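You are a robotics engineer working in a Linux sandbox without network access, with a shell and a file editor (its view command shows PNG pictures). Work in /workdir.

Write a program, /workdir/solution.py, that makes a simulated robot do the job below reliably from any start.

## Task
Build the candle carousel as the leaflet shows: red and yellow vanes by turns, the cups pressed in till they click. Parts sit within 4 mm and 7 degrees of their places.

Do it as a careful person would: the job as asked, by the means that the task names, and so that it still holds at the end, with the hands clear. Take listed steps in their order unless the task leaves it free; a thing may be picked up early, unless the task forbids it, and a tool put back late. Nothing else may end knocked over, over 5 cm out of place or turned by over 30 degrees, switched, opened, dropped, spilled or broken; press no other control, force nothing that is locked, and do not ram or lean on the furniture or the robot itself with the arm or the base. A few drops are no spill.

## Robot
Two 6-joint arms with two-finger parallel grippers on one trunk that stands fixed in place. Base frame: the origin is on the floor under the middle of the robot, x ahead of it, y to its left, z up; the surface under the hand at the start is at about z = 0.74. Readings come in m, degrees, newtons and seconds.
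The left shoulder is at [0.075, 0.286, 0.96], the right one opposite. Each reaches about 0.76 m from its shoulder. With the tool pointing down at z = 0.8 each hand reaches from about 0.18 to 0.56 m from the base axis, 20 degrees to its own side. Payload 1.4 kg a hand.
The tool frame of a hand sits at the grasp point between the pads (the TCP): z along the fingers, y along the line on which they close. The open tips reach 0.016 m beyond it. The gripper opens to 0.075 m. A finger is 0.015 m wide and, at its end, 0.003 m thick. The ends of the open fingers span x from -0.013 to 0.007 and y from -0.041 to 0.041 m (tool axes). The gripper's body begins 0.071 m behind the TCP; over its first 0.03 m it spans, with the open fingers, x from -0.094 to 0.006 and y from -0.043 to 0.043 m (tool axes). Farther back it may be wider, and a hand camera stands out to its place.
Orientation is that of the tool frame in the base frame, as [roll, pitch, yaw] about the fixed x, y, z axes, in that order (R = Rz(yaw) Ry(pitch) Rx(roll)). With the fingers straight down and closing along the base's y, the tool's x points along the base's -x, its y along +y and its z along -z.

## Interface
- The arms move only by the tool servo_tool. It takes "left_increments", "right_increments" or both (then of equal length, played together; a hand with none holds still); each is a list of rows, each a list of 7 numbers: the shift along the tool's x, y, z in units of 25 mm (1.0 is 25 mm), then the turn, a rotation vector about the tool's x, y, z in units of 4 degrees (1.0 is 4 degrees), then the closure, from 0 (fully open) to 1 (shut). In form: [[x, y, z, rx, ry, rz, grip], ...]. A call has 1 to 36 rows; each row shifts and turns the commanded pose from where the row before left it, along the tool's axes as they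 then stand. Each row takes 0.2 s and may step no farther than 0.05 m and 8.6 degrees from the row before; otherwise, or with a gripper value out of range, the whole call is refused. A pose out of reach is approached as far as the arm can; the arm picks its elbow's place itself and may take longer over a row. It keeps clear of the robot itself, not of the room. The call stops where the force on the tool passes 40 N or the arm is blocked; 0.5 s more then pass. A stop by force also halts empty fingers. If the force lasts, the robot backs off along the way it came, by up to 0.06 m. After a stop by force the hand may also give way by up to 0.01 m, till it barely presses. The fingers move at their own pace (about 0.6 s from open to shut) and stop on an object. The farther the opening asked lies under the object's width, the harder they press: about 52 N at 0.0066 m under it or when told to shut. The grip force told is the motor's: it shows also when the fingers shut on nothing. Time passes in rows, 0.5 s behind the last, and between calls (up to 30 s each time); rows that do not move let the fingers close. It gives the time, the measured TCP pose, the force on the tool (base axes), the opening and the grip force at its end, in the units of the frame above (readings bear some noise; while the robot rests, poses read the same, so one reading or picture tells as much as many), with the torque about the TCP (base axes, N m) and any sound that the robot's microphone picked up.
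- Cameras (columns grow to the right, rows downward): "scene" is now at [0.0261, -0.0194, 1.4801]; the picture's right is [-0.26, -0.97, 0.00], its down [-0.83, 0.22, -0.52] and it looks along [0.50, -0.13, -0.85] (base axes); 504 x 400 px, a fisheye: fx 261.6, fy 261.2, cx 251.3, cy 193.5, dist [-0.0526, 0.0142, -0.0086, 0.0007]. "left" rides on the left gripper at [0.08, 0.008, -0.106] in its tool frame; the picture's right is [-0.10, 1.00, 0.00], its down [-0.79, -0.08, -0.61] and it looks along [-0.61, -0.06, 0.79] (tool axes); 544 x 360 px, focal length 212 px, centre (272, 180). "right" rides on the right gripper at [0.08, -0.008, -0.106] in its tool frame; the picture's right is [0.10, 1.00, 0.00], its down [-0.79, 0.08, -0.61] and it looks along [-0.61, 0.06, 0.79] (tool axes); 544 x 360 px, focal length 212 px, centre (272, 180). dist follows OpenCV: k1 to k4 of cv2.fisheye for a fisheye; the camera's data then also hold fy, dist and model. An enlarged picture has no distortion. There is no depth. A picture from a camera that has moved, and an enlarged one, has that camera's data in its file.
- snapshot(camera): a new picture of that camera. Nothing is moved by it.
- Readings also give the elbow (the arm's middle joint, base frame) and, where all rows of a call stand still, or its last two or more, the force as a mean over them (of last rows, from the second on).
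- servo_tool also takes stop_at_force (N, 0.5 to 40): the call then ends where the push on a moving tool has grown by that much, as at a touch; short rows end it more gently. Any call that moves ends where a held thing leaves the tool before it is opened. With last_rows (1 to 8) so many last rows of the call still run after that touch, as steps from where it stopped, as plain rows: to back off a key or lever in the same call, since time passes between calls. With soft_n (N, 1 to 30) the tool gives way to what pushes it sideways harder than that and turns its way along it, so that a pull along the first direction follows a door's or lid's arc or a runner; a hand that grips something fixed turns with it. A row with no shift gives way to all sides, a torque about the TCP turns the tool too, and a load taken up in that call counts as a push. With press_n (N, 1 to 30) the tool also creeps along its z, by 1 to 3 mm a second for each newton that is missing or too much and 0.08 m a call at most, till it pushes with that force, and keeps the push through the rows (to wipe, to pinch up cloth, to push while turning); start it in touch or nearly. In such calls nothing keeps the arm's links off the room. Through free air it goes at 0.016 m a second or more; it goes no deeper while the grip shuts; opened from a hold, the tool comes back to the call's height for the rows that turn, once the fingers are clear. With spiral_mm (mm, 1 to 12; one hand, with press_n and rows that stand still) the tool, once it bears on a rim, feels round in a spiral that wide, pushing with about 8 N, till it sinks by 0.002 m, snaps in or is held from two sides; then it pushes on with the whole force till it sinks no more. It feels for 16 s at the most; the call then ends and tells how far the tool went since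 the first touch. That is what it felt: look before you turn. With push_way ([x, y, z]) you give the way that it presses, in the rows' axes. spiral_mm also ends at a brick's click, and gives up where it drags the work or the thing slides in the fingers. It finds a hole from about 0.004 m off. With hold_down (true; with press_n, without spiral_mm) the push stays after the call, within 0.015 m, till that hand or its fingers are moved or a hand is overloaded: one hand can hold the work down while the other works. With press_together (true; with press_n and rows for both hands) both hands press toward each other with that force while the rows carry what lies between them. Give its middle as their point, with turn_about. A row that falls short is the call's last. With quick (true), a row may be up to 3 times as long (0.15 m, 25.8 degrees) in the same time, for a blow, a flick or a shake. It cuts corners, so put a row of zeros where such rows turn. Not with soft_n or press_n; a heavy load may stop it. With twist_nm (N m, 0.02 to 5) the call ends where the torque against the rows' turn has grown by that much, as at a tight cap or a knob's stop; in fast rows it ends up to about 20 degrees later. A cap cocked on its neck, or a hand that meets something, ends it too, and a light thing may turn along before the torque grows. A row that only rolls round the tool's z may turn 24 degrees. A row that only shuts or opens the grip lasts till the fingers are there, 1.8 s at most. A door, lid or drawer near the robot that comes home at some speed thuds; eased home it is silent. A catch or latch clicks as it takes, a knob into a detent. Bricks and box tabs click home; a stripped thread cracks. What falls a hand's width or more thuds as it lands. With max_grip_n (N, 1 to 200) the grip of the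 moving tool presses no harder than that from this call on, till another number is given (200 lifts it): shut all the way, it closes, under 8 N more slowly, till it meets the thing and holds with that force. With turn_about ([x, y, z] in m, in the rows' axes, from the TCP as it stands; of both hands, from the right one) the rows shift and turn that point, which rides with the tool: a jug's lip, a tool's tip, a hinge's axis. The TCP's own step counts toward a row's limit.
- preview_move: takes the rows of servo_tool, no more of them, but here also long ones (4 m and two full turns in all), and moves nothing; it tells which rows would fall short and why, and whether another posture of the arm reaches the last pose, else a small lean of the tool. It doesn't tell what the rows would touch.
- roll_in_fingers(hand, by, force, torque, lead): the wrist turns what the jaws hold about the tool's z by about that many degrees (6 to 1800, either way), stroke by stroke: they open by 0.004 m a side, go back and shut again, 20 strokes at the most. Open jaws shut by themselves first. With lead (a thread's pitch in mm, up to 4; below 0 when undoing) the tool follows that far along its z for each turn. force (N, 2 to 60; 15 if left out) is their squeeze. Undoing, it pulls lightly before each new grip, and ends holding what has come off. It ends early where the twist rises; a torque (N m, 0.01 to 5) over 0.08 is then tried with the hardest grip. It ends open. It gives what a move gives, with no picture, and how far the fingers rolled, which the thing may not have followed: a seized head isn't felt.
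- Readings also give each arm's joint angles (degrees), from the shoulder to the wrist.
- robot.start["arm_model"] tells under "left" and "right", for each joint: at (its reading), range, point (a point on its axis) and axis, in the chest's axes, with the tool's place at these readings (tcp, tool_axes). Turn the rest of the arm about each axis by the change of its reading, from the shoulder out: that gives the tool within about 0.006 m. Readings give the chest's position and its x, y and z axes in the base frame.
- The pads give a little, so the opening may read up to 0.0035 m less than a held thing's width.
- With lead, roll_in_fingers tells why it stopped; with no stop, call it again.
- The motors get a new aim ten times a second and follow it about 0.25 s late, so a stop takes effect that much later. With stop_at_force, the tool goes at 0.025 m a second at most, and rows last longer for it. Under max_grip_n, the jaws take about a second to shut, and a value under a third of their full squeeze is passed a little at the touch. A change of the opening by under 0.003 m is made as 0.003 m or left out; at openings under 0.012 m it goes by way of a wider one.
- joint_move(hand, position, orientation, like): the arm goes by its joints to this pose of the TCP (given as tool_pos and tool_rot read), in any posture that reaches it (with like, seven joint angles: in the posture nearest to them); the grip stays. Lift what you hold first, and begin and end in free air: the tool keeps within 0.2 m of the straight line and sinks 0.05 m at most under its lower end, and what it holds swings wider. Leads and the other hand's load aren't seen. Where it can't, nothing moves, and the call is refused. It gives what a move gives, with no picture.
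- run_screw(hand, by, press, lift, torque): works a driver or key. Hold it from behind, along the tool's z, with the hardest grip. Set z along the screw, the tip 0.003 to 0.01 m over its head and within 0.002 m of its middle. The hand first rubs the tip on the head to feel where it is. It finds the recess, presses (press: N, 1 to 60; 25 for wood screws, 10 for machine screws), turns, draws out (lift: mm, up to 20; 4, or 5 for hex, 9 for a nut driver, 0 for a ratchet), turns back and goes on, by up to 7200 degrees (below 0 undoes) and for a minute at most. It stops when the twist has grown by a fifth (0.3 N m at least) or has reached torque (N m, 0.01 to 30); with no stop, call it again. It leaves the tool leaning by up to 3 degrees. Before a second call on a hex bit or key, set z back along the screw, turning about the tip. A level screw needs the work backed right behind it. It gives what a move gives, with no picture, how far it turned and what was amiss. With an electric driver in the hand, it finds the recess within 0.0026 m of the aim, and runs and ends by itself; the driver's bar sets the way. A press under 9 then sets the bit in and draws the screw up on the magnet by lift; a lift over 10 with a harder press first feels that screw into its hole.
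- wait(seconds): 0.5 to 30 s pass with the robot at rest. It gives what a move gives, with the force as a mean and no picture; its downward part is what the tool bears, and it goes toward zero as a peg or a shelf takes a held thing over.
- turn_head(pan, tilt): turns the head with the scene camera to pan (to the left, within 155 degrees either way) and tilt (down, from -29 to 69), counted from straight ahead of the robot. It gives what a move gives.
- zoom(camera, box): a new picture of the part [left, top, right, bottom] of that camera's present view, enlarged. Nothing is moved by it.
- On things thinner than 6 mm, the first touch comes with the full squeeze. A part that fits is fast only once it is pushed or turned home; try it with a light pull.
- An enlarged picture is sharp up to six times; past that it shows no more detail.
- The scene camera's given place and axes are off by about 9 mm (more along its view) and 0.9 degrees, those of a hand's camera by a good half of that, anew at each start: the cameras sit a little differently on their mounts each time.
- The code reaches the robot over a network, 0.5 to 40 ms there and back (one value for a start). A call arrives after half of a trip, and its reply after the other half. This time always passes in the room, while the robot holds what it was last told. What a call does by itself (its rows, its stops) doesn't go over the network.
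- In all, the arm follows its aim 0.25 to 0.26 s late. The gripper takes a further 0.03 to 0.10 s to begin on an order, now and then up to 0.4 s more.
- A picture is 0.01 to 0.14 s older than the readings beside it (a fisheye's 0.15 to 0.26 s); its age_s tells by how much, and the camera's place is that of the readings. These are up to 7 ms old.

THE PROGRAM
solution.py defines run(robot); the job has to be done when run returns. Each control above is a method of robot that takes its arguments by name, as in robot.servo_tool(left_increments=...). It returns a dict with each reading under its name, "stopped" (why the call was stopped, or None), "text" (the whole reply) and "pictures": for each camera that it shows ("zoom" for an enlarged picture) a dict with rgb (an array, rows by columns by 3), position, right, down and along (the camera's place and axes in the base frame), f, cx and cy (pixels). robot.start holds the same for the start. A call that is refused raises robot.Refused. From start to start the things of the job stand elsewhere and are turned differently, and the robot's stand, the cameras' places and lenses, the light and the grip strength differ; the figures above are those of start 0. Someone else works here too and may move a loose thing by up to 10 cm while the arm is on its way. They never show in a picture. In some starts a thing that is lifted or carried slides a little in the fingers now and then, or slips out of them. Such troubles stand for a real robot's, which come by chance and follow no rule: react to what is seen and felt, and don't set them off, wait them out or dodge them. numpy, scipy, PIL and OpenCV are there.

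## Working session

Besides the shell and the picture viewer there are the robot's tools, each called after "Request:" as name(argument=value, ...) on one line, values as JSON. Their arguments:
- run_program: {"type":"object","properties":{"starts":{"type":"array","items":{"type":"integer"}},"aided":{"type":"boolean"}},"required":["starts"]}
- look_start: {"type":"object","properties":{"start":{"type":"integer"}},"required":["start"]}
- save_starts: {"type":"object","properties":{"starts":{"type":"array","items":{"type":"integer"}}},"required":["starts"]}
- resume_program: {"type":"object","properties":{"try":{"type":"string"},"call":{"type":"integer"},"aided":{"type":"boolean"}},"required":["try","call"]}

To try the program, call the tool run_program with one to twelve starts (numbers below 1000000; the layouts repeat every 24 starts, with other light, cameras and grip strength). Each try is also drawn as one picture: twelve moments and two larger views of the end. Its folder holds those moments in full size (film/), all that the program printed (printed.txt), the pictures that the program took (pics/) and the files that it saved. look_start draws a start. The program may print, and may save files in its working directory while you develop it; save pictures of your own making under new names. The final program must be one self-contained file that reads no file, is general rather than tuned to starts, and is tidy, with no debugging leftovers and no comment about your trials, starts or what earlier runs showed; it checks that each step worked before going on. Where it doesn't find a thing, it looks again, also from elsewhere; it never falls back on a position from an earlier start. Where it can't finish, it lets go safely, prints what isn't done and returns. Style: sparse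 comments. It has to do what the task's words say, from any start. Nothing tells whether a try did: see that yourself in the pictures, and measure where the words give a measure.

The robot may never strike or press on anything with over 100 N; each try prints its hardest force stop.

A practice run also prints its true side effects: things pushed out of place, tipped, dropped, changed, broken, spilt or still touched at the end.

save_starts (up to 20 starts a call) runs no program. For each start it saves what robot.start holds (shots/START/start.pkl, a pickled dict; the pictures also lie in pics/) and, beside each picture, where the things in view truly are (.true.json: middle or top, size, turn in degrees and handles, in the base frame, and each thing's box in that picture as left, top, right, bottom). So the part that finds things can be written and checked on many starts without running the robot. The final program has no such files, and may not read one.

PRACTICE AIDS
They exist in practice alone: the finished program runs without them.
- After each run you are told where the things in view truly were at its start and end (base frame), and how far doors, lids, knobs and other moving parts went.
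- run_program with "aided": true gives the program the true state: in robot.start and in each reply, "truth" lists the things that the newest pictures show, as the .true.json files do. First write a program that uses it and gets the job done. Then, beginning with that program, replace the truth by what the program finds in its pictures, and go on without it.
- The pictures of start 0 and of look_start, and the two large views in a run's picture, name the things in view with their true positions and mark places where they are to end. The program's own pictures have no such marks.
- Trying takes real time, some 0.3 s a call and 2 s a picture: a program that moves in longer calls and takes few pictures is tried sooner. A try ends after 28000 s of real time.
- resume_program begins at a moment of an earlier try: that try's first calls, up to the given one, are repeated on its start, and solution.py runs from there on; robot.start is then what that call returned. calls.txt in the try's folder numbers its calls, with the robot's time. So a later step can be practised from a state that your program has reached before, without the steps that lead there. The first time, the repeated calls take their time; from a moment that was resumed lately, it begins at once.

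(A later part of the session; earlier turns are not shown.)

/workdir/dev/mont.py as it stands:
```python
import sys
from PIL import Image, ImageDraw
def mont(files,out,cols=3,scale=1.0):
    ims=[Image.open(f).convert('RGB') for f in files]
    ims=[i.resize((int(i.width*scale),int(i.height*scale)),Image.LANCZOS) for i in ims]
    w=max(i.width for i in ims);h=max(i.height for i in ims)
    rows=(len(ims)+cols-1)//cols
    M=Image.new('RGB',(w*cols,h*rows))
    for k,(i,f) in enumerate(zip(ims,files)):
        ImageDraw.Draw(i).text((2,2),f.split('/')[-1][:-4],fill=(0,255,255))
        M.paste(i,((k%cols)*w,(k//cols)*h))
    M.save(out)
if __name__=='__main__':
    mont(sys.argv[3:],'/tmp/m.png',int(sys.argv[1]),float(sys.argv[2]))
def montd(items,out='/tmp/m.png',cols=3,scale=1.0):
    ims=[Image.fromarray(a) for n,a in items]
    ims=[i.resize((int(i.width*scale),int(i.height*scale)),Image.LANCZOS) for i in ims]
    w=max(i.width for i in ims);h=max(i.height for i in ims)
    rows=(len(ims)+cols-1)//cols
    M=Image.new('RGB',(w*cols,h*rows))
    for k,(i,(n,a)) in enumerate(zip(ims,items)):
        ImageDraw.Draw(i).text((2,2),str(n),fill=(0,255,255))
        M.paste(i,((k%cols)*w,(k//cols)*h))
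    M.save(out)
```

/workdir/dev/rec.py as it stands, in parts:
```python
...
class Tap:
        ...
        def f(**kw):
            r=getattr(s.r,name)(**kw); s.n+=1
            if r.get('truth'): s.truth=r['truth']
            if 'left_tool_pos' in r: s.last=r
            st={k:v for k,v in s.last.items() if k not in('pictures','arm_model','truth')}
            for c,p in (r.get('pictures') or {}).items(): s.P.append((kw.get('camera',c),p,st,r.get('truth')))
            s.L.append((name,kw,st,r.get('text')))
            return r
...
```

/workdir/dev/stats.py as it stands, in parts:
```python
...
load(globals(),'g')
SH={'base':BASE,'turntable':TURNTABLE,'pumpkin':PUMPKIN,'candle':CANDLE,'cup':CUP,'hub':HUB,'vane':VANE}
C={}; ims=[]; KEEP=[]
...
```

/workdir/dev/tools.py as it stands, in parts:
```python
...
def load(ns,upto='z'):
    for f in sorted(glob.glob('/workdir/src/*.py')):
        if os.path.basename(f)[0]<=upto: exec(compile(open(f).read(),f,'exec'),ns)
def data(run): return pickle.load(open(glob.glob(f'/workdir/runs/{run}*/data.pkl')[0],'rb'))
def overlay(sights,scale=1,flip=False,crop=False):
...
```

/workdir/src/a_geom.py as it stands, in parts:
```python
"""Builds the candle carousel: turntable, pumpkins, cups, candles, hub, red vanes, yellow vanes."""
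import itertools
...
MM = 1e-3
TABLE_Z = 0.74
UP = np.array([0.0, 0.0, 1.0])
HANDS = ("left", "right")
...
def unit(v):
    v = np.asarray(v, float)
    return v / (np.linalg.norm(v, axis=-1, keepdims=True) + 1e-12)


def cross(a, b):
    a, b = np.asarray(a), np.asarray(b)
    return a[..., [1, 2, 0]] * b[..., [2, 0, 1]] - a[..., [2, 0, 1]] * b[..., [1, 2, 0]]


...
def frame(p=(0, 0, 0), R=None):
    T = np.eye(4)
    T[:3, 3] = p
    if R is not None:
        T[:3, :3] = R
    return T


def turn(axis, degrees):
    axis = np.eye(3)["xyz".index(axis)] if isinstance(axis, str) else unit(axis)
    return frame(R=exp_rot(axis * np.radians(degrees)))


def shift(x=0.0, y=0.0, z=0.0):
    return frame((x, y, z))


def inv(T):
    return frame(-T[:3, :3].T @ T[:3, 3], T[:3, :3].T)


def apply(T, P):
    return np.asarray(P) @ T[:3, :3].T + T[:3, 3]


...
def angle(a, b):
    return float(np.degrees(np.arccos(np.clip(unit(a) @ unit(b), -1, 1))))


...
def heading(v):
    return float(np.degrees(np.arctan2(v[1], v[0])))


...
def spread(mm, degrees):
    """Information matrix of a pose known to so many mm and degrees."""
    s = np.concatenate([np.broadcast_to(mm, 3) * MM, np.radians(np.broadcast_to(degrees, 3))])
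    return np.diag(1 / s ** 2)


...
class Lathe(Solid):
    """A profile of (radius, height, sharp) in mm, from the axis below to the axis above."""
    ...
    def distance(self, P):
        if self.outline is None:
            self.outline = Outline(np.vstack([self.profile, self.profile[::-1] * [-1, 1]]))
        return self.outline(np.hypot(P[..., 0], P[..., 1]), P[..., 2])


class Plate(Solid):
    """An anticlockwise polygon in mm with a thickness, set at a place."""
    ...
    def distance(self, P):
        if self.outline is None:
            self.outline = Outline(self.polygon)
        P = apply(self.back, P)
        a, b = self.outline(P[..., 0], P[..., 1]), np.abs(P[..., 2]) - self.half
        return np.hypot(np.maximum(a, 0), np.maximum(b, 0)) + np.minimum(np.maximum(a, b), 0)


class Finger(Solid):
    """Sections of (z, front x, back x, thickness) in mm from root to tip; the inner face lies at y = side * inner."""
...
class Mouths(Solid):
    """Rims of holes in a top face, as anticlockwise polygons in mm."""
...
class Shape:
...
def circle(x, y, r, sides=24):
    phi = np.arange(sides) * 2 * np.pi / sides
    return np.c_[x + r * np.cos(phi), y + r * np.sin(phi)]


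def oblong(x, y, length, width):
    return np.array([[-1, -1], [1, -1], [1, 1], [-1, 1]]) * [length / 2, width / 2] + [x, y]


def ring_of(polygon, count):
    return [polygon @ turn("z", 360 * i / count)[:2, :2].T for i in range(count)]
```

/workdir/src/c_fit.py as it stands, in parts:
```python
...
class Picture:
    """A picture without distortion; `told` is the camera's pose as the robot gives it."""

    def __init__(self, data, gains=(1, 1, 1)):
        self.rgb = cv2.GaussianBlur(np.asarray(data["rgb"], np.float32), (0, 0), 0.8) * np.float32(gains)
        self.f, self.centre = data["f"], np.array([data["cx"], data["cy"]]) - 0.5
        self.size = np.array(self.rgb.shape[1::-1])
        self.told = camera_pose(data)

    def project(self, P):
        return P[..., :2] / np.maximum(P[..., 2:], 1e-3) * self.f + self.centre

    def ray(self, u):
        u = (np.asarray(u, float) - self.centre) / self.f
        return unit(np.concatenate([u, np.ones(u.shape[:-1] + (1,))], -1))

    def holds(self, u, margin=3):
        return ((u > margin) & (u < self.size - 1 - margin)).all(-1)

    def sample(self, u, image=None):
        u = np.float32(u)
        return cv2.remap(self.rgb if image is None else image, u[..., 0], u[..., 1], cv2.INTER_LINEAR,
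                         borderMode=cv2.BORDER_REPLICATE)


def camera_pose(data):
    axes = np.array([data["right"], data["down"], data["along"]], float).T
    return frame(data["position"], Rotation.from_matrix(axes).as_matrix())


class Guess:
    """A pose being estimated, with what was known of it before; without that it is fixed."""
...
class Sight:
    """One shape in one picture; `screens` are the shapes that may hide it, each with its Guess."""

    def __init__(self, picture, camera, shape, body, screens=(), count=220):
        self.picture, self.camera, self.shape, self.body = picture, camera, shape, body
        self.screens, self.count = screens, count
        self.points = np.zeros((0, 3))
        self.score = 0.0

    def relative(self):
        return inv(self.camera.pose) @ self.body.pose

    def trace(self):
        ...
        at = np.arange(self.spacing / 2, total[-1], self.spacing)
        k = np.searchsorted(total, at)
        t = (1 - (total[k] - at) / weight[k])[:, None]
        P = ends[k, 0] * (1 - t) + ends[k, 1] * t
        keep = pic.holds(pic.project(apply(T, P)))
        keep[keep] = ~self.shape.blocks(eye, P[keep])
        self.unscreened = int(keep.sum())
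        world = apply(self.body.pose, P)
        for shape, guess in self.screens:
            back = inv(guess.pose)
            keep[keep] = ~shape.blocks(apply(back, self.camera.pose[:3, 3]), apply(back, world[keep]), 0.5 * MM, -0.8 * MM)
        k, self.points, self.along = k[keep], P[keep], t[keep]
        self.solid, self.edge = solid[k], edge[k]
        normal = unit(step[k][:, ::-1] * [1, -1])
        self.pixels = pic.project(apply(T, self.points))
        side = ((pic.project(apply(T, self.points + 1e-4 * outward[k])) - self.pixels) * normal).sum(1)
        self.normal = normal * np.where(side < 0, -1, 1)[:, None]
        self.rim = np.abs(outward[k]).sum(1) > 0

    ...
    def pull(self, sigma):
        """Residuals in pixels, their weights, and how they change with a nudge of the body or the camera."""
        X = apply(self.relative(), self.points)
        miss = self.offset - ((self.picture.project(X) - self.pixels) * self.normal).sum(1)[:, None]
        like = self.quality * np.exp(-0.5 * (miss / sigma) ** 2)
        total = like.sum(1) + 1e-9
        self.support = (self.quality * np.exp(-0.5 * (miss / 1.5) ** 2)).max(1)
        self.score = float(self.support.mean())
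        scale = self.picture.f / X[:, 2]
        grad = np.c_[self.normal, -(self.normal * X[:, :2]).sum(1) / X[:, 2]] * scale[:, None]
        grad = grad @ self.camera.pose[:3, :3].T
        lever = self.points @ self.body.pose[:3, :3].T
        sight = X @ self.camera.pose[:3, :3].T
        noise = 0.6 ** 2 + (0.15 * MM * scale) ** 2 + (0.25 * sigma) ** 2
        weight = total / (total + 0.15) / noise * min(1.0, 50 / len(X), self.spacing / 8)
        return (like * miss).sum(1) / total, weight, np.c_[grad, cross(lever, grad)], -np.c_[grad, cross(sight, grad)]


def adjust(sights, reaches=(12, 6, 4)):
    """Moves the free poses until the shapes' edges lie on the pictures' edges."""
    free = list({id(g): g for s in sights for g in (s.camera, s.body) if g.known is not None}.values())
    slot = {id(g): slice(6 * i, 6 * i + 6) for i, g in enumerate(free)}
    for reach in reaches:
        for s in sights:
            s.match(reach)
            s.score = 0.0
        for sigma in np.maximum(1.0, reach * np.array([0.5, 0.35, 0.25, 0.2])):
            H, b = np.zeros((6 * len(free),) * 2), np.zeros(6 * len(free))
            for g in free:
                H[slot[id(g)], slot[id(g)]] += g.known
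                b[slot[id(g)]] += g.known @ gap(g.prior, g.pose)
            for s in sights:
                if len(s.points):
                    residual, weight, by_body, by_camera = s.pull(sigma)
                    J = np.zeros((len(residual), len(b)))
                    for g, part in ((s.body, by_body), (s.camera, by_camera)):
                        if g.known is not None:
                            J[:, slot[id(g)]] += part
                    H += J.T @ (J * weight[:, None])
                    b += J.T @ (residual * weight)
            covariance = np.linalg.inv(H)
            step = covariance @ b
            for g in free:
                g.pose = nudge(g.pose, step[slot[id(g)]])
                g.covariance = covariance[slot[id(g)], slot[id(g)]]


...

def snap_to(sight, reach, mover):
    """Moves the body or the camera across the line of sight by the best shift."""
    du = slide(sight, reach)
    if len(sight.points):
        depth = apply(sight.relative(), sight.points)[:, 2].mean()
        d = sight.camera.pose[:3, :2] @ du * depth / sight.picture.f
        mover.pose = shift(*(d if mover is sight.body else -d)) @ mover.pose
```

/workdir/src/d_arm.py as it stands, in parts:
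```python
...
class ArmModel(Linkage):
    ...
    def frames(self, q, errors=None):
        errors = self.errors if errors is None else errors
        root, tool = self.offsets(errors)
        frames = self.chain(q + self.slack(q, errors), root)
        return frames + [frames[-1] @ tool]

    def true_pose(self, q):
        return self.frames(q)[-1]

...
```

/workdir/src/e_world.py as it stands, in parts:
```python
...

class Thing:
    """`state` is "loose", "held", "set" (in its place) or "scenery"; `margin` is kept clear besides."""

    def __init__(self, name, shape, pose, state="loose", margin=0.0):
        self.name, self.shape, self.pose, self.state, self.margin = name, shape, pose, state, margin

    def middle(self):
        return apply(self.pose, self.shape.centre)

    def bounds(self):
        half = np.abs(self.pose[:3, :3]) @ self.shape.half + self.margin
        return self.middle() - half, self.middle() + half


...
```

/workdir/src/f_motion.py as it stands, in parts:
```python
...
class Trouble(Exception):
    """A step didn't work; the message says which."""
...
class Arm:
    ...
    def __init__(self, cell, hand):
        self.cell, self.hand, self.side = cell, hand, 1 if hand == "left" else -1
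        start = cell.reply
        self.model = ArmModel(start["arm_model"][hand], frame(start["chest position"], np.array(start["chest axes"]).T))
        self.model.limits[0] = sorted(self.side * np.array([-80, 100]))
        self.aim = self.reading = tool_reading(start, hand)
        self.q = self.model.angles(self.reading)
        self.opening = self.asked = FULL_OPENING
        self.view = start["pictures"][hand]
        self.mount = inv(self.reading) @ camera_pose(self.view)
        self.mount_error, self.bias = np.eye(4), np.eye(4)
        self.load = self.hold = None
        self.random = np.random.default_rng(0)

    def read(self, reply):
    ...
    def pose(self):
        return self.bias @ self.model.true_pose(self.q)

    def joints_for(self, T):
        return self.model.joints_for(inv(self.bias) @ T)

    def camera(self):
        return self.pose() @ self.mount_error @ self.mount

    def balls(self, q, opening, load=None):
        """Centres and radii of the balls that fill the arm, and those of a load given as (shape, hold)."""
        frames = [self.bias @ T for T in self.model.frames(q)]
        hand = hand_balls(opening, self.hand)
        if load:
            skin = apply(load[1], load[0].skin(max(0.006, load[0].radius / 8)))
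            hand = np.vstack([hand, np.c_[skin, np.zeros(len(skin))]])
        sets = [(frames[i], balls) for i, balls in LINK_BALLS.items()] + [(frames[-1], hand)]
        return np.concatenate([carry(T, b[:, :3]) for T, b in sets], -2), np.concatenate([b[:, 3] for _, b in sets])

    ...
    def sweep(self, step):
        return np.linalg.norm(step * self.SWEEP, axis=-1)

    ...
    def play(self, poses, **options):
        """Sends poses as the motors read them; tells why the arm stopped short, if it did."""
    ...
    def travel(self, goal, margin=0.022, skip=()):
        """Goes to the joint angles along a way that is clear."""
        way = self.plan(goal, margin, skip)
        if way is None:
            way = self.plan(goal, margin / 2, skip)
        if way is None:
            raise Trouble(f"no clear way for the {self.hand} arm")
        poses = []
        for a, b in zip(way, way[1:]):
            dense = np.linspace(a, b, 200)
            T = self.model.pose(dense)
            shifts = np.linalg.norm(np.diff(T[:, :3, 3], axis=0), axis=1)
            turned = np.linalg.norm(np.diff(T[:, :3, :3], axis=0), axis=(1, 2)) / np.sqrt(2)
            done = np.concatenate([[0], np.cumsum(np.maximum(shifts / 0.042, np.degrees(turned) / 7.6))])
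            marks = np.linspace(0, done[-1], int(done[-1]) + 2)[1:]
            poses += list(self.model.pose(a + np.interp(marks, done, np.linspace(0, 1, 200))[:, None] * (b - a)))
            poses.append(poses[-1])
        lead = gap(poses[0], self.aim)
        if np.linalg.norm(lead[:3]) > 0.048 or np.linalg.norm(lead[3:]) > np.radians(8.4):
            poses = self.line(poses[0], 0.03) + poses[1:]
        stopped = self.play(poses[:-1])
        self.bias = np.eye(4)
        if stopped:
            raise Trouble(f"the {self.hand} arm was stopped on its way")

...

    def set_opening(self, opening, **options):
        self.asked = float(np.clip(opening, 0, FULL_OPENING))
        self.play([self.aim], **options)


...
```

```bash
cd /workdir; cat > src/b_parts.py <<'E'


# ---------------------------------------------------------------- the kit, in mm; a part's origin is its foot

def rounded(length, width, r):
    corners = ((1, 1), (-1, 1), (-1, -1), (1, -1))
    return np.vstack([circle(sx * (length / 2 - r), sy * (width / 2 - r), r, 16)[np.arange(4 * i, 4 * i + 5) % 16]
                      for i, (sx, sy) in enumerate(corners)])


def board(length, width, holes, radius):
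    return Shape([Plate("wood", rounded(length, width, 9.5), 20, shift(z=0.01))],
                 [Mouths([circle(holes, y, radius) for y in (-75, 0, 75)], 20)])


def row_of(x, z):
    return [shift(x * MM, y * MM, z * MM) for y in (-75, 0, 75)]


def around(x, z, count):
    return [turn("z", 360 * i / count) @ shift(x * MM, 0, z * MM) for i in range(count)]


LEAF_SIDE = [(0, 7.8), (1.2, 12), (3, 13.8), (5.5, 14.1), (10, 12.7), (14.5, 11.6), (17.5, 12.6), (21, 17.2), (23.5, 21),
             (26, 21.9), (29, 20.3), (33, 17.5), (36.5, 17.2), (40, 19.7), (43, 22.7), (45.5, 23.9), (48, 22.9),
             (52, 18.9), (56, 16), (60, 16.2), (65, 17.7), (68, 17.3), (71, 13.8), (74.5, 6), (78, 0.9), (82, 1.1)]
LEAF = shift(27.5 * MM, 0, 28 * MM) @ turn("x", -30)


def vane(colour):
    stem = [(-3.4, 0), (3.4, 0), (4.5, 1.3), (4.5, 14), (19, 14.5), (36.7, 23.6), (36.5, 31.5), (-5, 31.5), (-5, 14),
            (-4.5, 14), (-4.5, 1.3)]
    leaf = [(x, -y) for x, y in LEAF_SIDE] + [(85.6, 0)] + LEAF_SIDE[::-1]
    return Shape([Plate("wood", stem, 4.8, turn("x", 90)), Plate(colour, leaf, 2, LEAF, sharp=False)])


BASE = Shape([Lathe("wood", [(0, 0, 0), (122, 0, 0), (122, 17, 1), (0, 17, 0)], 96),
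              Lathe("metal", [(0, 17, 0), (8.15, 17, 1), (8.15, 20.4, 1), (2.8, 20.4, 0), (2.8, 88, 0), (0.8, 95, 0),
                              (0, 95, 0)], 24)],
             [Mouths(ring_of(circle(96.1, 0, 5.5), 3), 17)])
TURNTABLE = Shape([Lathe("green", [(0, 0, 0), (61, 0, 1), (61, 12, 1), (0, 12, 0)]),
                   Lathe("wood", [(0, 12, 0), (10.2, 12, 1), (10.2, 175, 1), (5.2, 175, 1), (5.2, 191, 1), (0, 191, 0)])],
                  [Mouths(ring_of(circle(41, 0, 4.2), 3), 12)])
PUMPKIN = Shape([Lathe("orange", [(0, 13, 0), (10, 14, 0), (14.5, 20, 0), (16.2, 25, 0), (16.2, 30, 0), (15, 35, 0),
                                  (12.5, 39, 0), (8, 42, 0), (0, 40, 0)], 24),
                 Lathe("wood", [(0, 0, 0), (3, 0, 0), (3.9, 1, 0), (3.9, 10, 0), (11, 10, 1), (11, 13, 0), (0, 13, 0)]),
                 Lathe("stalk", [(0, 40, 0), (2.8, 40, 0), (2, 49, 1), (0, 49, 0)], 12)])
CUP = Shape([Lathe("brass", [(0, 0, 0), (4.2, 0, 0), (5, 1, 0), (5, 10, 0), (15, 10, 0), (19, 14, 1), (12, 16, 1),
                             (12, 35, 1), (9.3, 35, 1), (8.3, 34, 1), (8.3, 19, 1), (0, 19, 0)])])
CANDLE = Shape([Lathe("wax", [(0, 0, 0), (7.9, 0, 0), (7.9, 73, 0), (5, 76, 0), (0, 76.5, 0)], 32)])
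HUB = Shape([Lathe("wood", [(0, 0, 0), (29, 0, 0), (29, 16.6, 1), (0, 16.6, 0)]),
             Lathe("dark", [(0, 16.6, 0), (9.6, 16.6, 1), (7, 21, 0), (10.9, 26, 0), (10.9, 30, 0), (9, 31, 0),
                            (8.4, 39.7, 0), (0.3, 48, 0), (0, 48, 0)], 24)],
            [Mouths(ring_of(oblong(20.6, 0, 9.3, 5.3), 6), 16.6)])
LEAFLET = Shape([Plate("paper", [(0, 0), (175, 0), (175, 260), (148, 260)], 424, turn("x", 90))])
BOARDS = [(board(200, 220, -75, 5.3), {"cup": row_of(-75, 10), "candle": row_of(-17, 6), "vane": row_of(36, 6)}),
          (board(120, 200, -34.6, 4.2), {"pumpkin": row_of(-34.6, 10), "vane": row_of(27, 6)})]


class Kind:
    """`paint` finds it, in a patch of at least `area` mm2 about `spot`; `rests` are the tilts at which it can lie."""

    def __init__(self, name, shape, count, paint, area, spot, rests, period=None):
        self.name, self.shape, self.count, self.paint, self.area = name, shape, count, paint, area
        self.spot, self.rests, self.period = np.array(spot) * MM, rests, period
        self.family = name.split()[-1]


VANE_RESTS = (0, 25, 45, 60, 85, 120, 150, 180, -130, -90, -45)
KINDS = {k.name: k for k in (
    Kind("turntable", TURNTABLE, 1, "green", 2500, (0, 0, 12), (0, 106), 120),
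    Kind("pumpkin", PUMPKIN, 3, "orange", 250, (0, 0, 28), (0, 65, 90, 125)),
    Kind("cup", CUP, 3, "brass", 200, (0, 0, 19), (0, 45, 108, 180)),
    Kind("candle", CANDLE, 3, "wax", 150, (0, 0, 55), (0, 90)),
    Kind("hub", HUB, 1, "wood", 700, (0, 0, 14), (0, 90, 135), 60),
    Kind("red vane", vane("red"), 3, "red", 200, (68, 0, 28), VANE_RESTS),
    Kind("yellow vane", vane("yellow"), 3, "yellow", 200, (68, 0, 28), VANE_RESTS))}

FINGER = [(-30, 8.5, -40, 12.9), (-14, 8.5, -27.5, 6.4), (16, 7, -5.7, 2.3)]
FINGER_ROOT = [(-70, 9, -94, 28), (-58, 8.5, -88, 24), (-48, 8.5, -62, 20)]
FULL_OPENING = 0.075


def fingers(opening, whole=False):
    return Shape([Finger(FINGER_ROOT * whole + FINGER, opening / 2 + 0.3 * MM, side) for side in (1, -1)])


# ---------------------------------------------------------------- colours

WOOD_RGB, TABLE_RGB = np.array([200, 168, 124]), np.array([128, 97, 76])
# From pale to deep, as log(red / green) and log(green / blue), and the width of that band.
TINTS = {"wood": (0.13, 0.24, 0.25, 0.55, 0.06), "yellow": (0.17, 0.5, 0.28, 1.35, 0.065),
         "orange": (0.44, 0.5, 0.75, 1.45, 0.1), "red": (0.42, 0.0, 1.25, 0.25, 0.12),
         "green": (-0.05, 0.25, -0.16, 0.65, 0.08), "brass": (0.15, 0.6, 0.6, 1.7, 0.17),
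         "wax": (0.0, 0.02, 0.08, 0.15, 0.06), "paper": (-0.02, -0.08, 0.04, 0.02, 0.07),
         "stalk": (0.08, 0.25, 0.2, 0.6, 0.1)}


def tint(paint, rgb):
    """How well the colours pass for that paint, from 0 to 1."""
    u0, v0, u1, v1, width = TINTS[paint]
    c = np.log(rgb + 4)
    u, v, du, dv = c[..., 0] - c[..., 1] - u0, c[..., 1] - c[..., 2] - v0, u1 - u0, v1 - v0
    t = np.clip((u * du + v * dv) / (du * du + dv * dv), 0, 1)
    return 1 / (1 + (((u - t * du) ** 2 + (v - t * dv) ** 2) / width ** 2) ** 2)


def plausible(paint, inner, outer, rim):
    """How likely an edge with these colours on its two sides is one of that paint."""
    if paint == "hole":
        return (inner.sum(-1) < 0.85 * outer.sum(-1)) * 1.0
    if paint == "hand":
        grey = np.abs(np.log((inner[..., 0] + 4) / (inner[..., 2] + 4))) < 0.25
        return np.where(inner.sum(-1) < outer.sum(-1), 1.0, 0.3) * np.where(grey, 1.0, 0.3)
    if paint not in TINTS:
        return np.ones(inner.shape[:2])
    mine, beyond = tint(paint, inner), tint(paint, outer)
    if paint == "brass":
        mine = np.maximum(mine, inner[..., 0] > 225)
    if paint == "wood":
        return 0.35 + 0.65 * np.where(rim, mine, np.maximum(mine, beyond))
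    return (0.15 + 0.85 * np.where(rim, mine, np.maximum(mine, beyond))) * (1 - 0.4 * beyond * rim)
E
python3 - <<'E'
p='/workdir/src/c_fit.py'; s=open(p).read()
s=s.replace('''    """A picture without distortion; `told` is the camera's pose as the robot gives it."""

    def __init__(self, data, gains=(1, 1, 1)):''','''    """A picture without distortion; an enlarged one is turned against its camera, whose given pose is `whole`."""

    def __init__(self, data, gains=(1, 1, 1), whole=None):''')
s=s.replace('''        self.told = camera_pose(data)
''','''        self.told = camera_pose(data)
        self.turned = np.eye(4) if whole is None else frame(R=whole[:3, :3].T @ self.told[:3, :3])
''')
s=s.replace('''    def relative(self):
        return inv(self.camera.pose) @ self.body.pose
''','''    def lens(self):
        return self.camera.pose @ self.picture.turned

    def relative(self):
        return inv(self.lens()) @ self.body.pose
''')
s=s.replace("grad = grad @ self.camera.pose[:3, :3].T","grad = grad @ self.lens()[:3, :3].T").replace("sight = X @ self.camera.pose[:3, :3].T","sight = X @ self.lens()[:3, :3].T")
s=s.replace("d = sight.camera.pose[:3, :2] @ du","d = sight.lens()[:3, :2] @ du")
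s=s.replace('''        self.score = 0.0

    def lens''','''        self.score = self.gain = 0.0

    def lens''')
s=s.replace('''        self.score = float(self.support.mean())
''','''        self.score = float(self.support.mean())
        self.gain = (self.score - 0.35) * len(X) * self.spacing
''')
s=s.replace("            s.score = 0.0\n","            s.score = s.gain = 0.0\n")
s=s.replace('''        for shape, guess in self.screens:
            back = inv(guess.pose)
            keep[keep] = ~shape.blocks(apply(back, self.camera.pose[:3, 3]), apply(back, world[keep]), 0.5 * MM, -0.8 * MM)
''','''        for screen in self.screens:
            if keep.any():
                back = inv(screen.pose)
                keep[keep] = ~screen.shape.blocks(apply(back, self.camera.pose[:3, 3]), apply(back, world[keep]),
                                                  2 * MM, -0.4 * MM)
''')
s=s.replace("`screens` are the shapes that may hide it, each with its Guess.","`screens` are the things that may hide it.")
open(p,'w').write(s)

p='/workdir/src/f_motion.py'; s=open(p).read()
s=s.replace('''        self.mount = inv(self.reading) @ camera_pose(self.view)
        self.mount_error, self.bias = np.eye(4), np.eye(4)
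''','''        self.mount = self.told_mount = inv(self.reading) @ camera_pose(self.view)
        self.gains = np.ones(3)
''')
s=s.replace('''        return self.bias @ self.model.true_pose(self.q)

    def joints_for(self, T):
        return self.model.joints_for(inv(self.bias) @ T)
''','''        return self.model.true_pose(self.q)
''').replace("self.pose() @ self.mount_error @ self.mount","self.pose() @ self.mount").replace("frames = [self.bias @ T for T in self.model.frames(q)]","frames = self.model.frames(q)")
s=s.replace('''        stopped = self.play(poses[:-1])
        self.bias = np.eye(4)
        if stopped:''','''        if self.play(poses[:-1]):''')
s=s.replace('''    def set_opening(''','''    def picture(self, points):
        """An enlarged picture from the hand that holds these points."""
        P, view = apply(inv(self.camera()), points), self.view
        pixels = P[:, :2] / np.maximum(P[:, 2:], 0.02) * view["f"] + [view["cx"], view["cy"]]
        return Picture(self.cell.enlarge(self.hand, view, pixels), self.gains, self.reading @ self.told_mount)

    def screens(self):
        """What this arm hides from a camera."""
        centres, radii = self.balls(self.q, self.opening)
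        big = radii > 0.0075
        return [Thing("fingers", fingers(self.opening, True), self.pose()),
                Thing("arm", Balls(centres[big], radii[big]), np.eye(4))]

    def set_opening(''')
open(p,'w').write(s)

p='/workdir/src/e_world.py'; s=open(p).read()
s=s.replace('''class Thing:''','''class Balls:
    def __init__(self, centres, radii):
        self.centres, self.radii = centres, radii

    def blocks(self, eye, P, *_):
        length = np.linalg.norm(P - eye, axis=1, keepdims=True)
        to = self.centres - eye
        along = (P - eye) / length @ to.T
        return (((to ** 2).sum(1) - along ** 2 < self.radii ** 2) & (along > 0.08) & (along < length)).any(1)


class Thing:''')
s=s.replace('''self.state, self.margin = name, shape, pose, state, margin
''','''self.state, self.margin = name, shape, pose, state, margin
        self.kind, self.holder = KINDS.get(name), None
''')
open(p,'w').write(s)
E
cat > src/g_cell.py <<'E'


# ---------------------------------------------------------------- the robot and its head

def box_around(centre, half):
    return np.asarray(centre) + np.array(list(itertools.product((-1, 1), repeat=3))) * half


class Head:
    def __init__(self, cell):
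        self.cell, self.gains = cell, np.ones(3)
        cell.call("turn_head", pan=0, tilt=56)
        self.view = cell.robot.snapshot(camera="scene")["pictures"]["scene"]
        self.pose = camera_pose(self.view)

    def camera(self):
        return self.pose

    def picture(self, points):
        """An enlarged picture from the head that holds these points."""
        P, view = apply(inv(self.pose), points), self.view
        off = np.hypot(P[:, 0], P[:, 1]) + 1e-9
        theta = np.arctan2(off, P[:, 2])
        bent = theta * (1 + sum(k * theta ** (2 * i + 2) for i, k in enumerate(view["dist"])))
        pixels = P[:, :2] * (bent / off)[:, None] * [view["f"], view["fy"]] + [view["cx"], view["cy"]]
        return Picture(self.cell.enlarge("scene", view, pixels), self.gains, camera_pose(view))


class Cell:
    def __init__(self, robot):
        self.robot, self.reply, self.things = robot, robot.start, []
        self.arms = [Arm(self, hand) for hand in HANDS]
        self.head = self.base = None

    def call(self, control, **arguments):
        self.reply = getattr(self.robot, control)(**arguments)
        for arm in self.arms:
            arm.read(self.reply)
        return self.reply

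    def enlarge(self, camera, view, pixels):
        size = np.array(view["rgb"].shape[1::-1], float)
        lo, hi = np.clip(pixels.min(0), 0, size), np.clip(pixels.max(0), 0, size)
        shape = np.ones(2) if camera == "scene" else size / size[0]
        half = shape * min(max(((hi - lo) / shape).max(), size[0] / 6), (size / shape).min()) / 2
        middle = np.clip((lo + hi) / 2, half, size - half)
        box = np.clip([middle - half, middle + half], 0, size).ravel().tolist()
        return self.robot.zoom(camera=camera, box=box)["pictures"]["zoom"]

    def other(self, arm):
        return self.arms[arm is self.arms[0]]

    def named(self, name, state=None):
        return [t for t in self.things if t.name.endswith(name) and state in (None, t.state)]

    def park(self, arm):
        q = np.array([62.0 * arm.side, -12, 0, -20, 0, 0])
        if arm.sweep(q - arm.q) > 0.03:
            arm.travel(q)

    def screens(self, eye, point, radius, but=()):
        """The things and arms that may hide something within `radius` of the point."""
        ray, reach = unit(point - eye), np.linalg.norm(point - eye)
        found = []
        for t in self.things + [s for arm in self.arms for s in arm.screens()]:
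            if t.name == "arm":
                found.append(t)
            elif t not in but and t.name != "leaflet":
                to = t.middle() - eye
                if np.linalg.norm(to - ray * np.clip(to @ ray, 0, reach)) < radius + t.shape.radius:
                    found.append(t)
        return found
E
cat > src/h_find.py <<'E'


# ---------------------------------------------------------------- finding things

class Plan:
    """Pictures from one place, laid onto the level of the boards' tops."""
    CELL, LEVEL, CORNER = 0.002, TABLE_Z + 0.02, np.array([0.18, -0.66])

    def __init__(self, pictures, camera):
        x, y = np.meshgrid(np.arange(360), np.arange(660), indexing="ij")
        self.points = np.dstack([np.dstack([x, y]) * self.CELL + self.CORNER, np.full(x.shape, self.LEVEL)])
        self.rgb, best = np.zeros(x.shape + (3,), np.float32), np.zeros(x.shape)
        for picture in pictures:
            P = apply(inv(camera @ picture.turned), self.points)
            u = picture.project(P)
            inside = np.minimum(u, picture.size - 1 - u).min(-1) * (P[..., 2] > 0)
            self.rgb[inside > best] = picture.sample(u)[inside > best]
            best = np.maximum(best, inside)
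        self.seen, self.eye = best > 0, camera[:3, 3]

    def mask(self, paint):
        mask = (tint(paint, self.rgb) > 0.5) & self.seen
        return mask & (self.rgb.mean(-1) > 125) if paint in ("wax", "paper") else mask

    def cover(self, thing, pad=0.006):
        """Where the thing shows in the plan."""
        mask = np.zeros(self.seen.shape, np.uint8)
        for solid in thing.shape.solids:
            P = apply(thing.pose, solid.vertices)
            P = P[P[:, 2] < self.eye[2] - 0.02]
            if len(P):
                P = self.eye + (P - self.eye) * (self.LEVEL - self.eye[2]) / (P[:, 2:] - self.eye[2])
                cv2.fillConvexPoly(mask, cv2.convexHull(np.int32((P[:, :2] - self.CORNER) / self.CELL)[:, ::-1].copy()), 1)
        return cv2.dilate(mask, np.ones((2 * int(pad / self.CELL) + 1,) * 2, np.uint8)) > 0

    def match(self, mask, outline, yaws):
        """The pose on the table at which an outline best fits the mask."""
        small = cv2.resize(np.float32(mask), None, fx=0.5, fy=0.5, interpolation=cv2.INTER_AREA)
        half, best = int(np.linalg.norm(outline, axis=1).max() / self.CELL / 2) + 5, (-np.inf,)
        for yaw in yaws:
            inside = np.zeros((2 * half + 1,) * 2, np.uint8)
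            corners = outline @ turn("z", yaw)[:2, :2].T / self.CELL / 2 + half
            cv2.fillConvexPoly(inside, np.int32(np.round(corners))[:, ::-1].copy(), 1)
            band = cv2.dilate(inside, np.ones((7, 7), np.uint8)) - inside
            fit = cv2.filter2D(small, -1, np.float32(inside / inside.sum() - 0.6 * band / band.sum()))
            i, j = np.unravel_index(fit.argmax(), fit.shape)
            best = max(best, (fit[i, j], i, j, yaw))
        return frame([*self.points[2 * best[1], 2 * best[2], :2], TABLE_Z]) @ turn("z", best[3])

    def patches(self, mask, area):
        """Middle and long direction of each patch of at least that many mm2, the largest first."""
        mask = cv2.morphologyEx(np.uint8(mask), cv2.MORPH_OPEN, np.ones((2, 2), np.uint8))
        mask = cv2.morphologyEx(mask, cv2.MORPH_CLOSE, np.ones((5, 5), np.uint8))
        count, labels, stats, _ = cv2.connectedComponentsWithStats(mask)
        found = []
        for i in 1 + np.argsort(-stats[1:, 4]):
            if stats[i, 4] * (self.CELL / MM) ** 2 >= area:
                P = self.points[labels == i]
                found.append((P.mean(0), heading(np.linalg.eigh(np.cov(P[:, :2].T))[1][:, 1])))
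        return found


def on_ray(eye, point, z):
    return eye + (point - eye) * (z - eye[2]) / (point[2] - eye[2])


def level_prior(mm, yaw, tilt=0.01, height=0.05):
    return spread([mm, mm, height], [tilt, tilt, yaw])


def best_fit(picture, camera, shape, starts, screens=(), reach=0.008):
    """The best of the sights that begin at these guesses."""
    sights = [Sight(picture, camera, shape, guess, screens, 110) for guess in starts]
    scale = picture.f / np.linalg.norm(apply(starts[0].pose, shape.centre) - camera.pose[:3, 3])
    for s in sights:
        snap_to(s, int(np.clip(reach * scale, 4, 80)), s.body, level=s.body.known[2, 2] > 0.1 / MM ** 2)
        adjust([s], (int(np.clip(0.004 * scale, 5, 14)),))
    sights = sorted(sights, key=lambda s: -s.gain)[:4]
    for s in sights:
        s.count = 220
        adjust([s], (int(np.clip(0.003 * scale, 5, 10)), 5, 4))
    return max(sights, key=lambda s: s.gain)


def find_scenery(cell, pictures):
    """Sets the colours right and finds the base, the boards and the leaflet; they also show how the head sits."""
    head = cell.head

    def balance(gains):
        head.gains = head.gains * gains
        for p in pictures:
            p.rgb *= np.float32(gains)
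        return Plan(pictures, head.pose)

    plan = Plan(pictures, head.pose)
    plan = balance(TABLE_RGB / np.median(plan.rgb[50:300, 60:600].reshape(-1, 3), 0))
    pose = plan.match(plan.mask("wood"), circle(0, 0, 0.122), [0])
    plan = balance(WOOD_RGB / np.median(plan.rgb[np.linalg.norm(plan.points - pose[:3, 3], axis=2) < 0.1], 0))
    wood, camera = plan.mask("wood"), Guess(head.pose, spread([6, 6, 9], 0.7))
    sights, found = [], []
    for shape, holes in [(BASE, None)] + BOARDS:
        if holes:
            pose = plan.match(wood, shape.solids[0].polygon, range(-90, 90, 3))
        starts = [Guess(pose @ turn("z", yaw), level_prior(10, 12, 0.7, 5)) for yaw in ((0, 180) if holes else range(0, 120, 15))]
        picture = min(pictures, key=lambda p: np.linalg.norm(apply(inv(head.pose @ p.turned), pose[:3, 3])[:2]))
        rough = best_fit(picture, Guess(head.pose), shape, starts)
        if rough.score > 0.45:
            pose = frame([*rough.body.pose[:2, 3], TABLE_Z]) @ turn("z", heading(rough.body.pose[:, 0]))
            sights.append(Sight(picture, camera, shape, Guess(pose, level_prior(10, 3)), count=400))
            found.append(Thing("board" if holes else "base", shape, pose, "scenery"))
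            found[-1].holes = holes
            wood &= ~plan.cover(found[-1])
        elif not holes:
            raise Trouble("the base isn't in view")
    adjust(sights, (6, 4, 4))
    head.pose, cell.base = camera.pose, found[0]
    for thing, sight in zip(found, sights):
        thing.pose = sight.body.pose
    cell.things += found + find_leaflet(Plan(pictures, head.pose))


def find_leaflet(plan):
    paper = plan.mask("paper") & (plan.points[..., 0] > 0.55) & (np.abs(plan.points[..., 1]) < 0.6)
    count, labels, stats, _ = cv2.connectedComponentsWithStats(np.uint8(paper))
    if count < 2 or stats[1:, 4].max() < 2000:
        return []
    paper = cv2.morphologyEx(np.uint8(labels == 1 + stats[1:, 4].argmax()), cv2.MORPH_CLOSE, np.ones((9, 9), np.uint8))
    columns = np.nonzero(paper.any(0))[0]
    front = np.array([on_ray(plan.eye, p, TABLE_Z) for p in plan.points[paper.argmax(0)[columns], columns]])
    lines = [(p, unit(q - p)) for p, q in itertools.combinations(front[::8], 2)]
    on = max((np.abs(cross(front - p, way)[:, 2]) < 0.004 for p, way in lines), key=np.sum)
    a, b = front[on][[0, -1]]
    return [Thing("leaflet", LEAFLET, frame((a + b) / 2) @ turn("z", heading(b - a) - 90), "scenery", 0.002)]


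def ground(cell, P):
    """How far these points are from the table and what lies flat on it."""
    supports = [t for t in cell.things if t.name in ("base", "board") or t.name == "turntable" and t.state == "set"]
    return np.min([P[..., 2] - TABLE_Z] + [t.shape.distance(apply(inv(t.pose), P)) for t in supports], 0)


def lay(cell, shape, pose, eye):
    """The pose moved along the line of sight until the shape rests on something."""
    skin = apply(pose, shape.skin(0.004))
    ray = unit(skin.mean(0) - eye)
    t = (TABLE_Z + 0.045 - skin[:, 2].min()) / ray[2]
    for _ in range(8):
        t += ground(cell, skin + t * ray).min()
    return shift(*(t * ray)) @ pose


def guesses(cell, kind, eye, spot, direction):
    """The ways in which a thing of that kind could lie, with its patch of colour at the spot."""
    found = []
    for holder in cell.named("board"):
        for hole in holder.holes.get(kind.family, ()):
            seen = on_ray(eye, apply(holder.pose @ hole, kind.spot), spot[2])
            if np.linalg.norm(seen - spot) < 0.025:
                found.append(Guess(holder.pose @ hole, spread(1.5, 2.5)))
                found[-1].holder = holder
    for tilt in kind.rests:
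        upright = tilt in (0, 180) and kind.family != "vane"
        if kind.family == "vane":
            yaws = (direction, direction + 180)
        elif upright:
            yaws = np.arange(0, kind.period or 1, 15)
        else:
            yaws = (direction + 90, direction - 90) if kind.family == "candle" else range(0, 360, 40)
        for yaw in yaws:
            pose = frame(spot) @ turn("z", yaw) @ turn("x", tilt) @ frame(-kind.spot)
            found.append(Guess(lay(cell, kind.shape, pose, eye), level_prior(20, 15, 0.5, 2) if upright else spread([25, 25, 8], 18)))
    return found


def outline_points(centre, radius):
    return box_around(centre, 0.75 * radius + 0.012)


def identify(cell, viewer, kind, spot, direction, pictures):
    """The thing of that kind that best explains the picture at the spot, and how well."""
    camera = Guess(viewer.camera())
    eye = camera.pose[:3, 3]
    starts = guesses(cell, kind, eye, spot, direction)
    region = outline_points(np.mean([apply(g.pose, kind.shape.centre) for g in starts[:2]], 0), kind.shape.radius)
    picture = next((p for p in pictures if p.holds(p.project(apply(inv(camera.pose @ p.turned), region))).all()), None)
    if picture is None:
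        picture = viewer.picture(region)
        pictures.append(picture)
    sight = best_fit(picture, camera, kind.shape, starts, cell.screens(eye, spot, kind.shape.radius + 0.02))
    thing = Thing(kind.name, kind.shape, sight.body.pose)
    thing.holder = getattr(sight.body, "holder", None)
    if not thing.holder:
        thing.pose = lay(cell, kind.shape, thing.pose, eye)
    thing.sight = sight
    return thing, sight.score


def search(cell, viewer, plan):
    """Looks for the parts whose places aren't known."""
    pictures = []
    table = (np.abs(plan.points[..., 1]) < 0.63) & (plan.points[..., 0] < 0.86)
    for name in ("turntable", "red vane", "pumpkin", "yellow vane", "candle", "cup", "hub"):
        kind = KINDS[name]
        missing = kind.count - len(cell.named(name))
        if not missing:
            continue
        mask = plan.mask(kind.paint) & table
        for thing in cell.things:
            if thing.name == "leaflet" or thing.kind and thing.kind.paint in RIVALS[kind.paint] or name == "hub":
                mask &= ~plan.cover(thing, 0.0 if thing.name == "leaflet" else 0.004)
        found = []
        for spot, direction in plan.patches(mask, kind.area)[:missing + 4]:
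            if sum(score > 0.62 for _, score in found) < missing:
                found.append(identify(cell, viewer, kind, spot, direction, pictures))
        for thing, score in sorted(found, key=lambda f: -f[1]):
            apart = all(np.linalg.norm(t.middle() - thing.middle()) > 0.018 for t in cell.named(name))
            if score > 0.45 and apart and len(cell.named(name)) < kind.count:
                cell.things.append(thing)


RIVALS = {"green": (), "red": ("red",), "orange": ("orange",), "yellow": ("yellow",), "wax": ("wax",), "wood": (),
          "brass": ("brass", "yellow", "orange", "green")}


def survey(cell):
    for arm in cell.arms:
        cell.park(arm)
    cell.head = head = cell.head or Head(cell)
    tiles = [head.picture(box_around([0.52, y, 0.76], [0.29, 0.24, 0])) for y in (0.4, 0, -0.4)]
    if not cell.base:
        find_scenery(cell, tiles)
    search(cell, head, Plan(tiles, head.pose))
E
python3 - <<'E'
p='/workdir/src/c_fit.py'; s=open(p).read()
s=s.replace('''def snap_to(sight, reach, mover):
    """Moves the body or the camera across the line of sight by the best shift."""''','''def snap_to(sight, reach, mover, level=False):
    """Moves the body or the camera by the best shift, across the line of sight or on the level."""''')
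s=s.replace('''        mover.pose = shift(''','''        ray = unit(apply(sight.body.pose, sight.points.mean(0)) - sight.camera.pose[:3, 3])
        if level and ray[2] < -0.45:
            d = d - ray * d[2] / ray[2]
        mover.pose = shift(''')
open(p,'w').write(s)
E
cat > dev/replay.py <<'E'
from tools import *
class Replay:
    """offline robot: zooms come from the recording with the nearest box, else are resampled from the tiles"""
    def __init__(s,d):
        s.start=d['start']; s.d=d; s.Z=[(np.array(l[1]['box']),p[1]) for l,p in zip([l for l in d['L'] if l[0]=='zoom'],[p for p in d['P'] if 'dist' not in p[1]]) if l[1]['camera']=='scene']
        s.state=[l[2] for l in d['L'] if l[0]=='turn_head'][0]; s.full=[p[1] for p in d['P'] if 'dist' in p[1]][0]; s.n=0
    def servo_tool(s,**k): return s.state
    def turn_head(s,**k): return s.state
    def snapshot(s,**k): return {'pictures':{'scene':s.full}}
    def zoom(s,camera,box):
        b=np.array(box); s.n+=1
        def cost(z):
            c=z[0]; m=(b[:2]+b[2:])/2; out=max(0,*(c[:2]-m+min(22,(b[2]-b[0])/2.5)),*(m-c[2:]+min(22,(b[2]-b[0])/2.5)))
            return out*10+abs((c[2]-c[0])-(b[2]-b[0]))*.5+.1*np.abs(c-b).max()
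        return {'pictures':{'zoom':min(s.Z,key=cost)[1]}}
def truths(d): return list({(t['name'],tuple(t['centre'])):t for p in d['P'] for t in p[3] or []}.values())
E
cat > dev/t_find.py <<'E'
from replay import *
import time
load(globals(),'h')
ims=[]
for run in sys.argv[1:]:
    d=data(run); R=Replay(d); c=Cell(R); t0=time.time(); survey(c); T=truths(d); o=''
    b=[t for t in T if 'base' in t['name']][0]; off=c.base.middle()-b['centre']; off[2]=0
    for t in c.things:
        if not t.kind: continue
        cand=[x for x in T if x['name'].split()[-1]==t.kind.family]; x=min(cand,key=lambda x:np.linalg.norm(t.middle()-off-x['centre']),default=None)
        e=np.linalg.norm(t.middle()-off-x['centre'])*1000 if x else 999; tilt=angle(t.pose[:3,2],UP)
        o+=' %s%s:%.2f/%s'%(t.name[:3],'H' if t.holder else '',t.sight.score,'%.0f'%e+('' if abs(tilt-x['tilt'])<7 else '!%d~%d'%(tilt,x['tilt'])) if e<50 else '?%d'%tilt)
        if t.sight.score<.6 or 6<e<50 or (e<50 and abs(tilt-x['tilt'])>=7): ims.append((run[-2:]+t.name,cv2.resize(overlay([t.sight],scale=2,crop=True),(200,200))))
    print(run,'%.0fs'%(time.time()-t0),R.n,len(c.things),o)
if ims: montd(ims[:32],cols=8)
E
cd dev; python3 t_find.py 012_start{2,3,4,6,7,8,9,10,11}
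```

```text
012_start2 8s 6 19  tur:0.82/3 red:0.69/9 red:0.65/16 pum:0.72/1 pum:0.68/12!55~0 pum:0.68/1 yel:0.82/3 yel:0.78/5 yelH:0.77/3 canH:0.71/3 canH:0.69/3 canH:0.68/3 cup:0.72/?0 cup:0.69/3 cup:0.65/?0 hub:0.85/1
012_start3 8s 6 19  tur:0.84/1 red:0.75/3 red:0.64/17 pum:0.71/11!50~0 pum:0.69/14!62~0 pum:0.69/2 yel:0.83/2 yel:0.78/8 yel:0.75/15 canH:0.66/3 canH:0.65/3 canH:0.64/3 cup:0.72/?0 cup:0.71/?0 cup:0.71/2 hub:0.88/1
012_start4 7s 6 20  tur:0.83/4 red:0.77/2 red:0.70/9 red:0.64/15 pum:0.72/14!58~0 pum:0.68/4 pum:0.59/23!132~0 yel:0.83/5 yel:0.79/9 yelH:0.79/3 canH:0.70/3 canH:0.68/3 canH:0.68/3 cup:0.74/?0 cup:0.70/1 cup:0.64/?0 hub:0.86/2Traceback (most recent call last):
  File "/workdir/dev/t_find.py", line 6, in <module>
    d=data(run); R=Replay(d); c=Cell(R); t0=time.time(); survey(c); T=truths(d); o=''
                                                         ~~~~~~^^^
  File "/workdir/src/h_find.py", line 231, in survey
    find_scenery(cell, tiles)
    ~~~~~~~~~~~~^^^^^^^^^^^^^
  File "/workdir/src/h_find.py", line 114, in find_scenery
    raise Trouble("the base isn't in view")
Trouble: the base isn't in view
```

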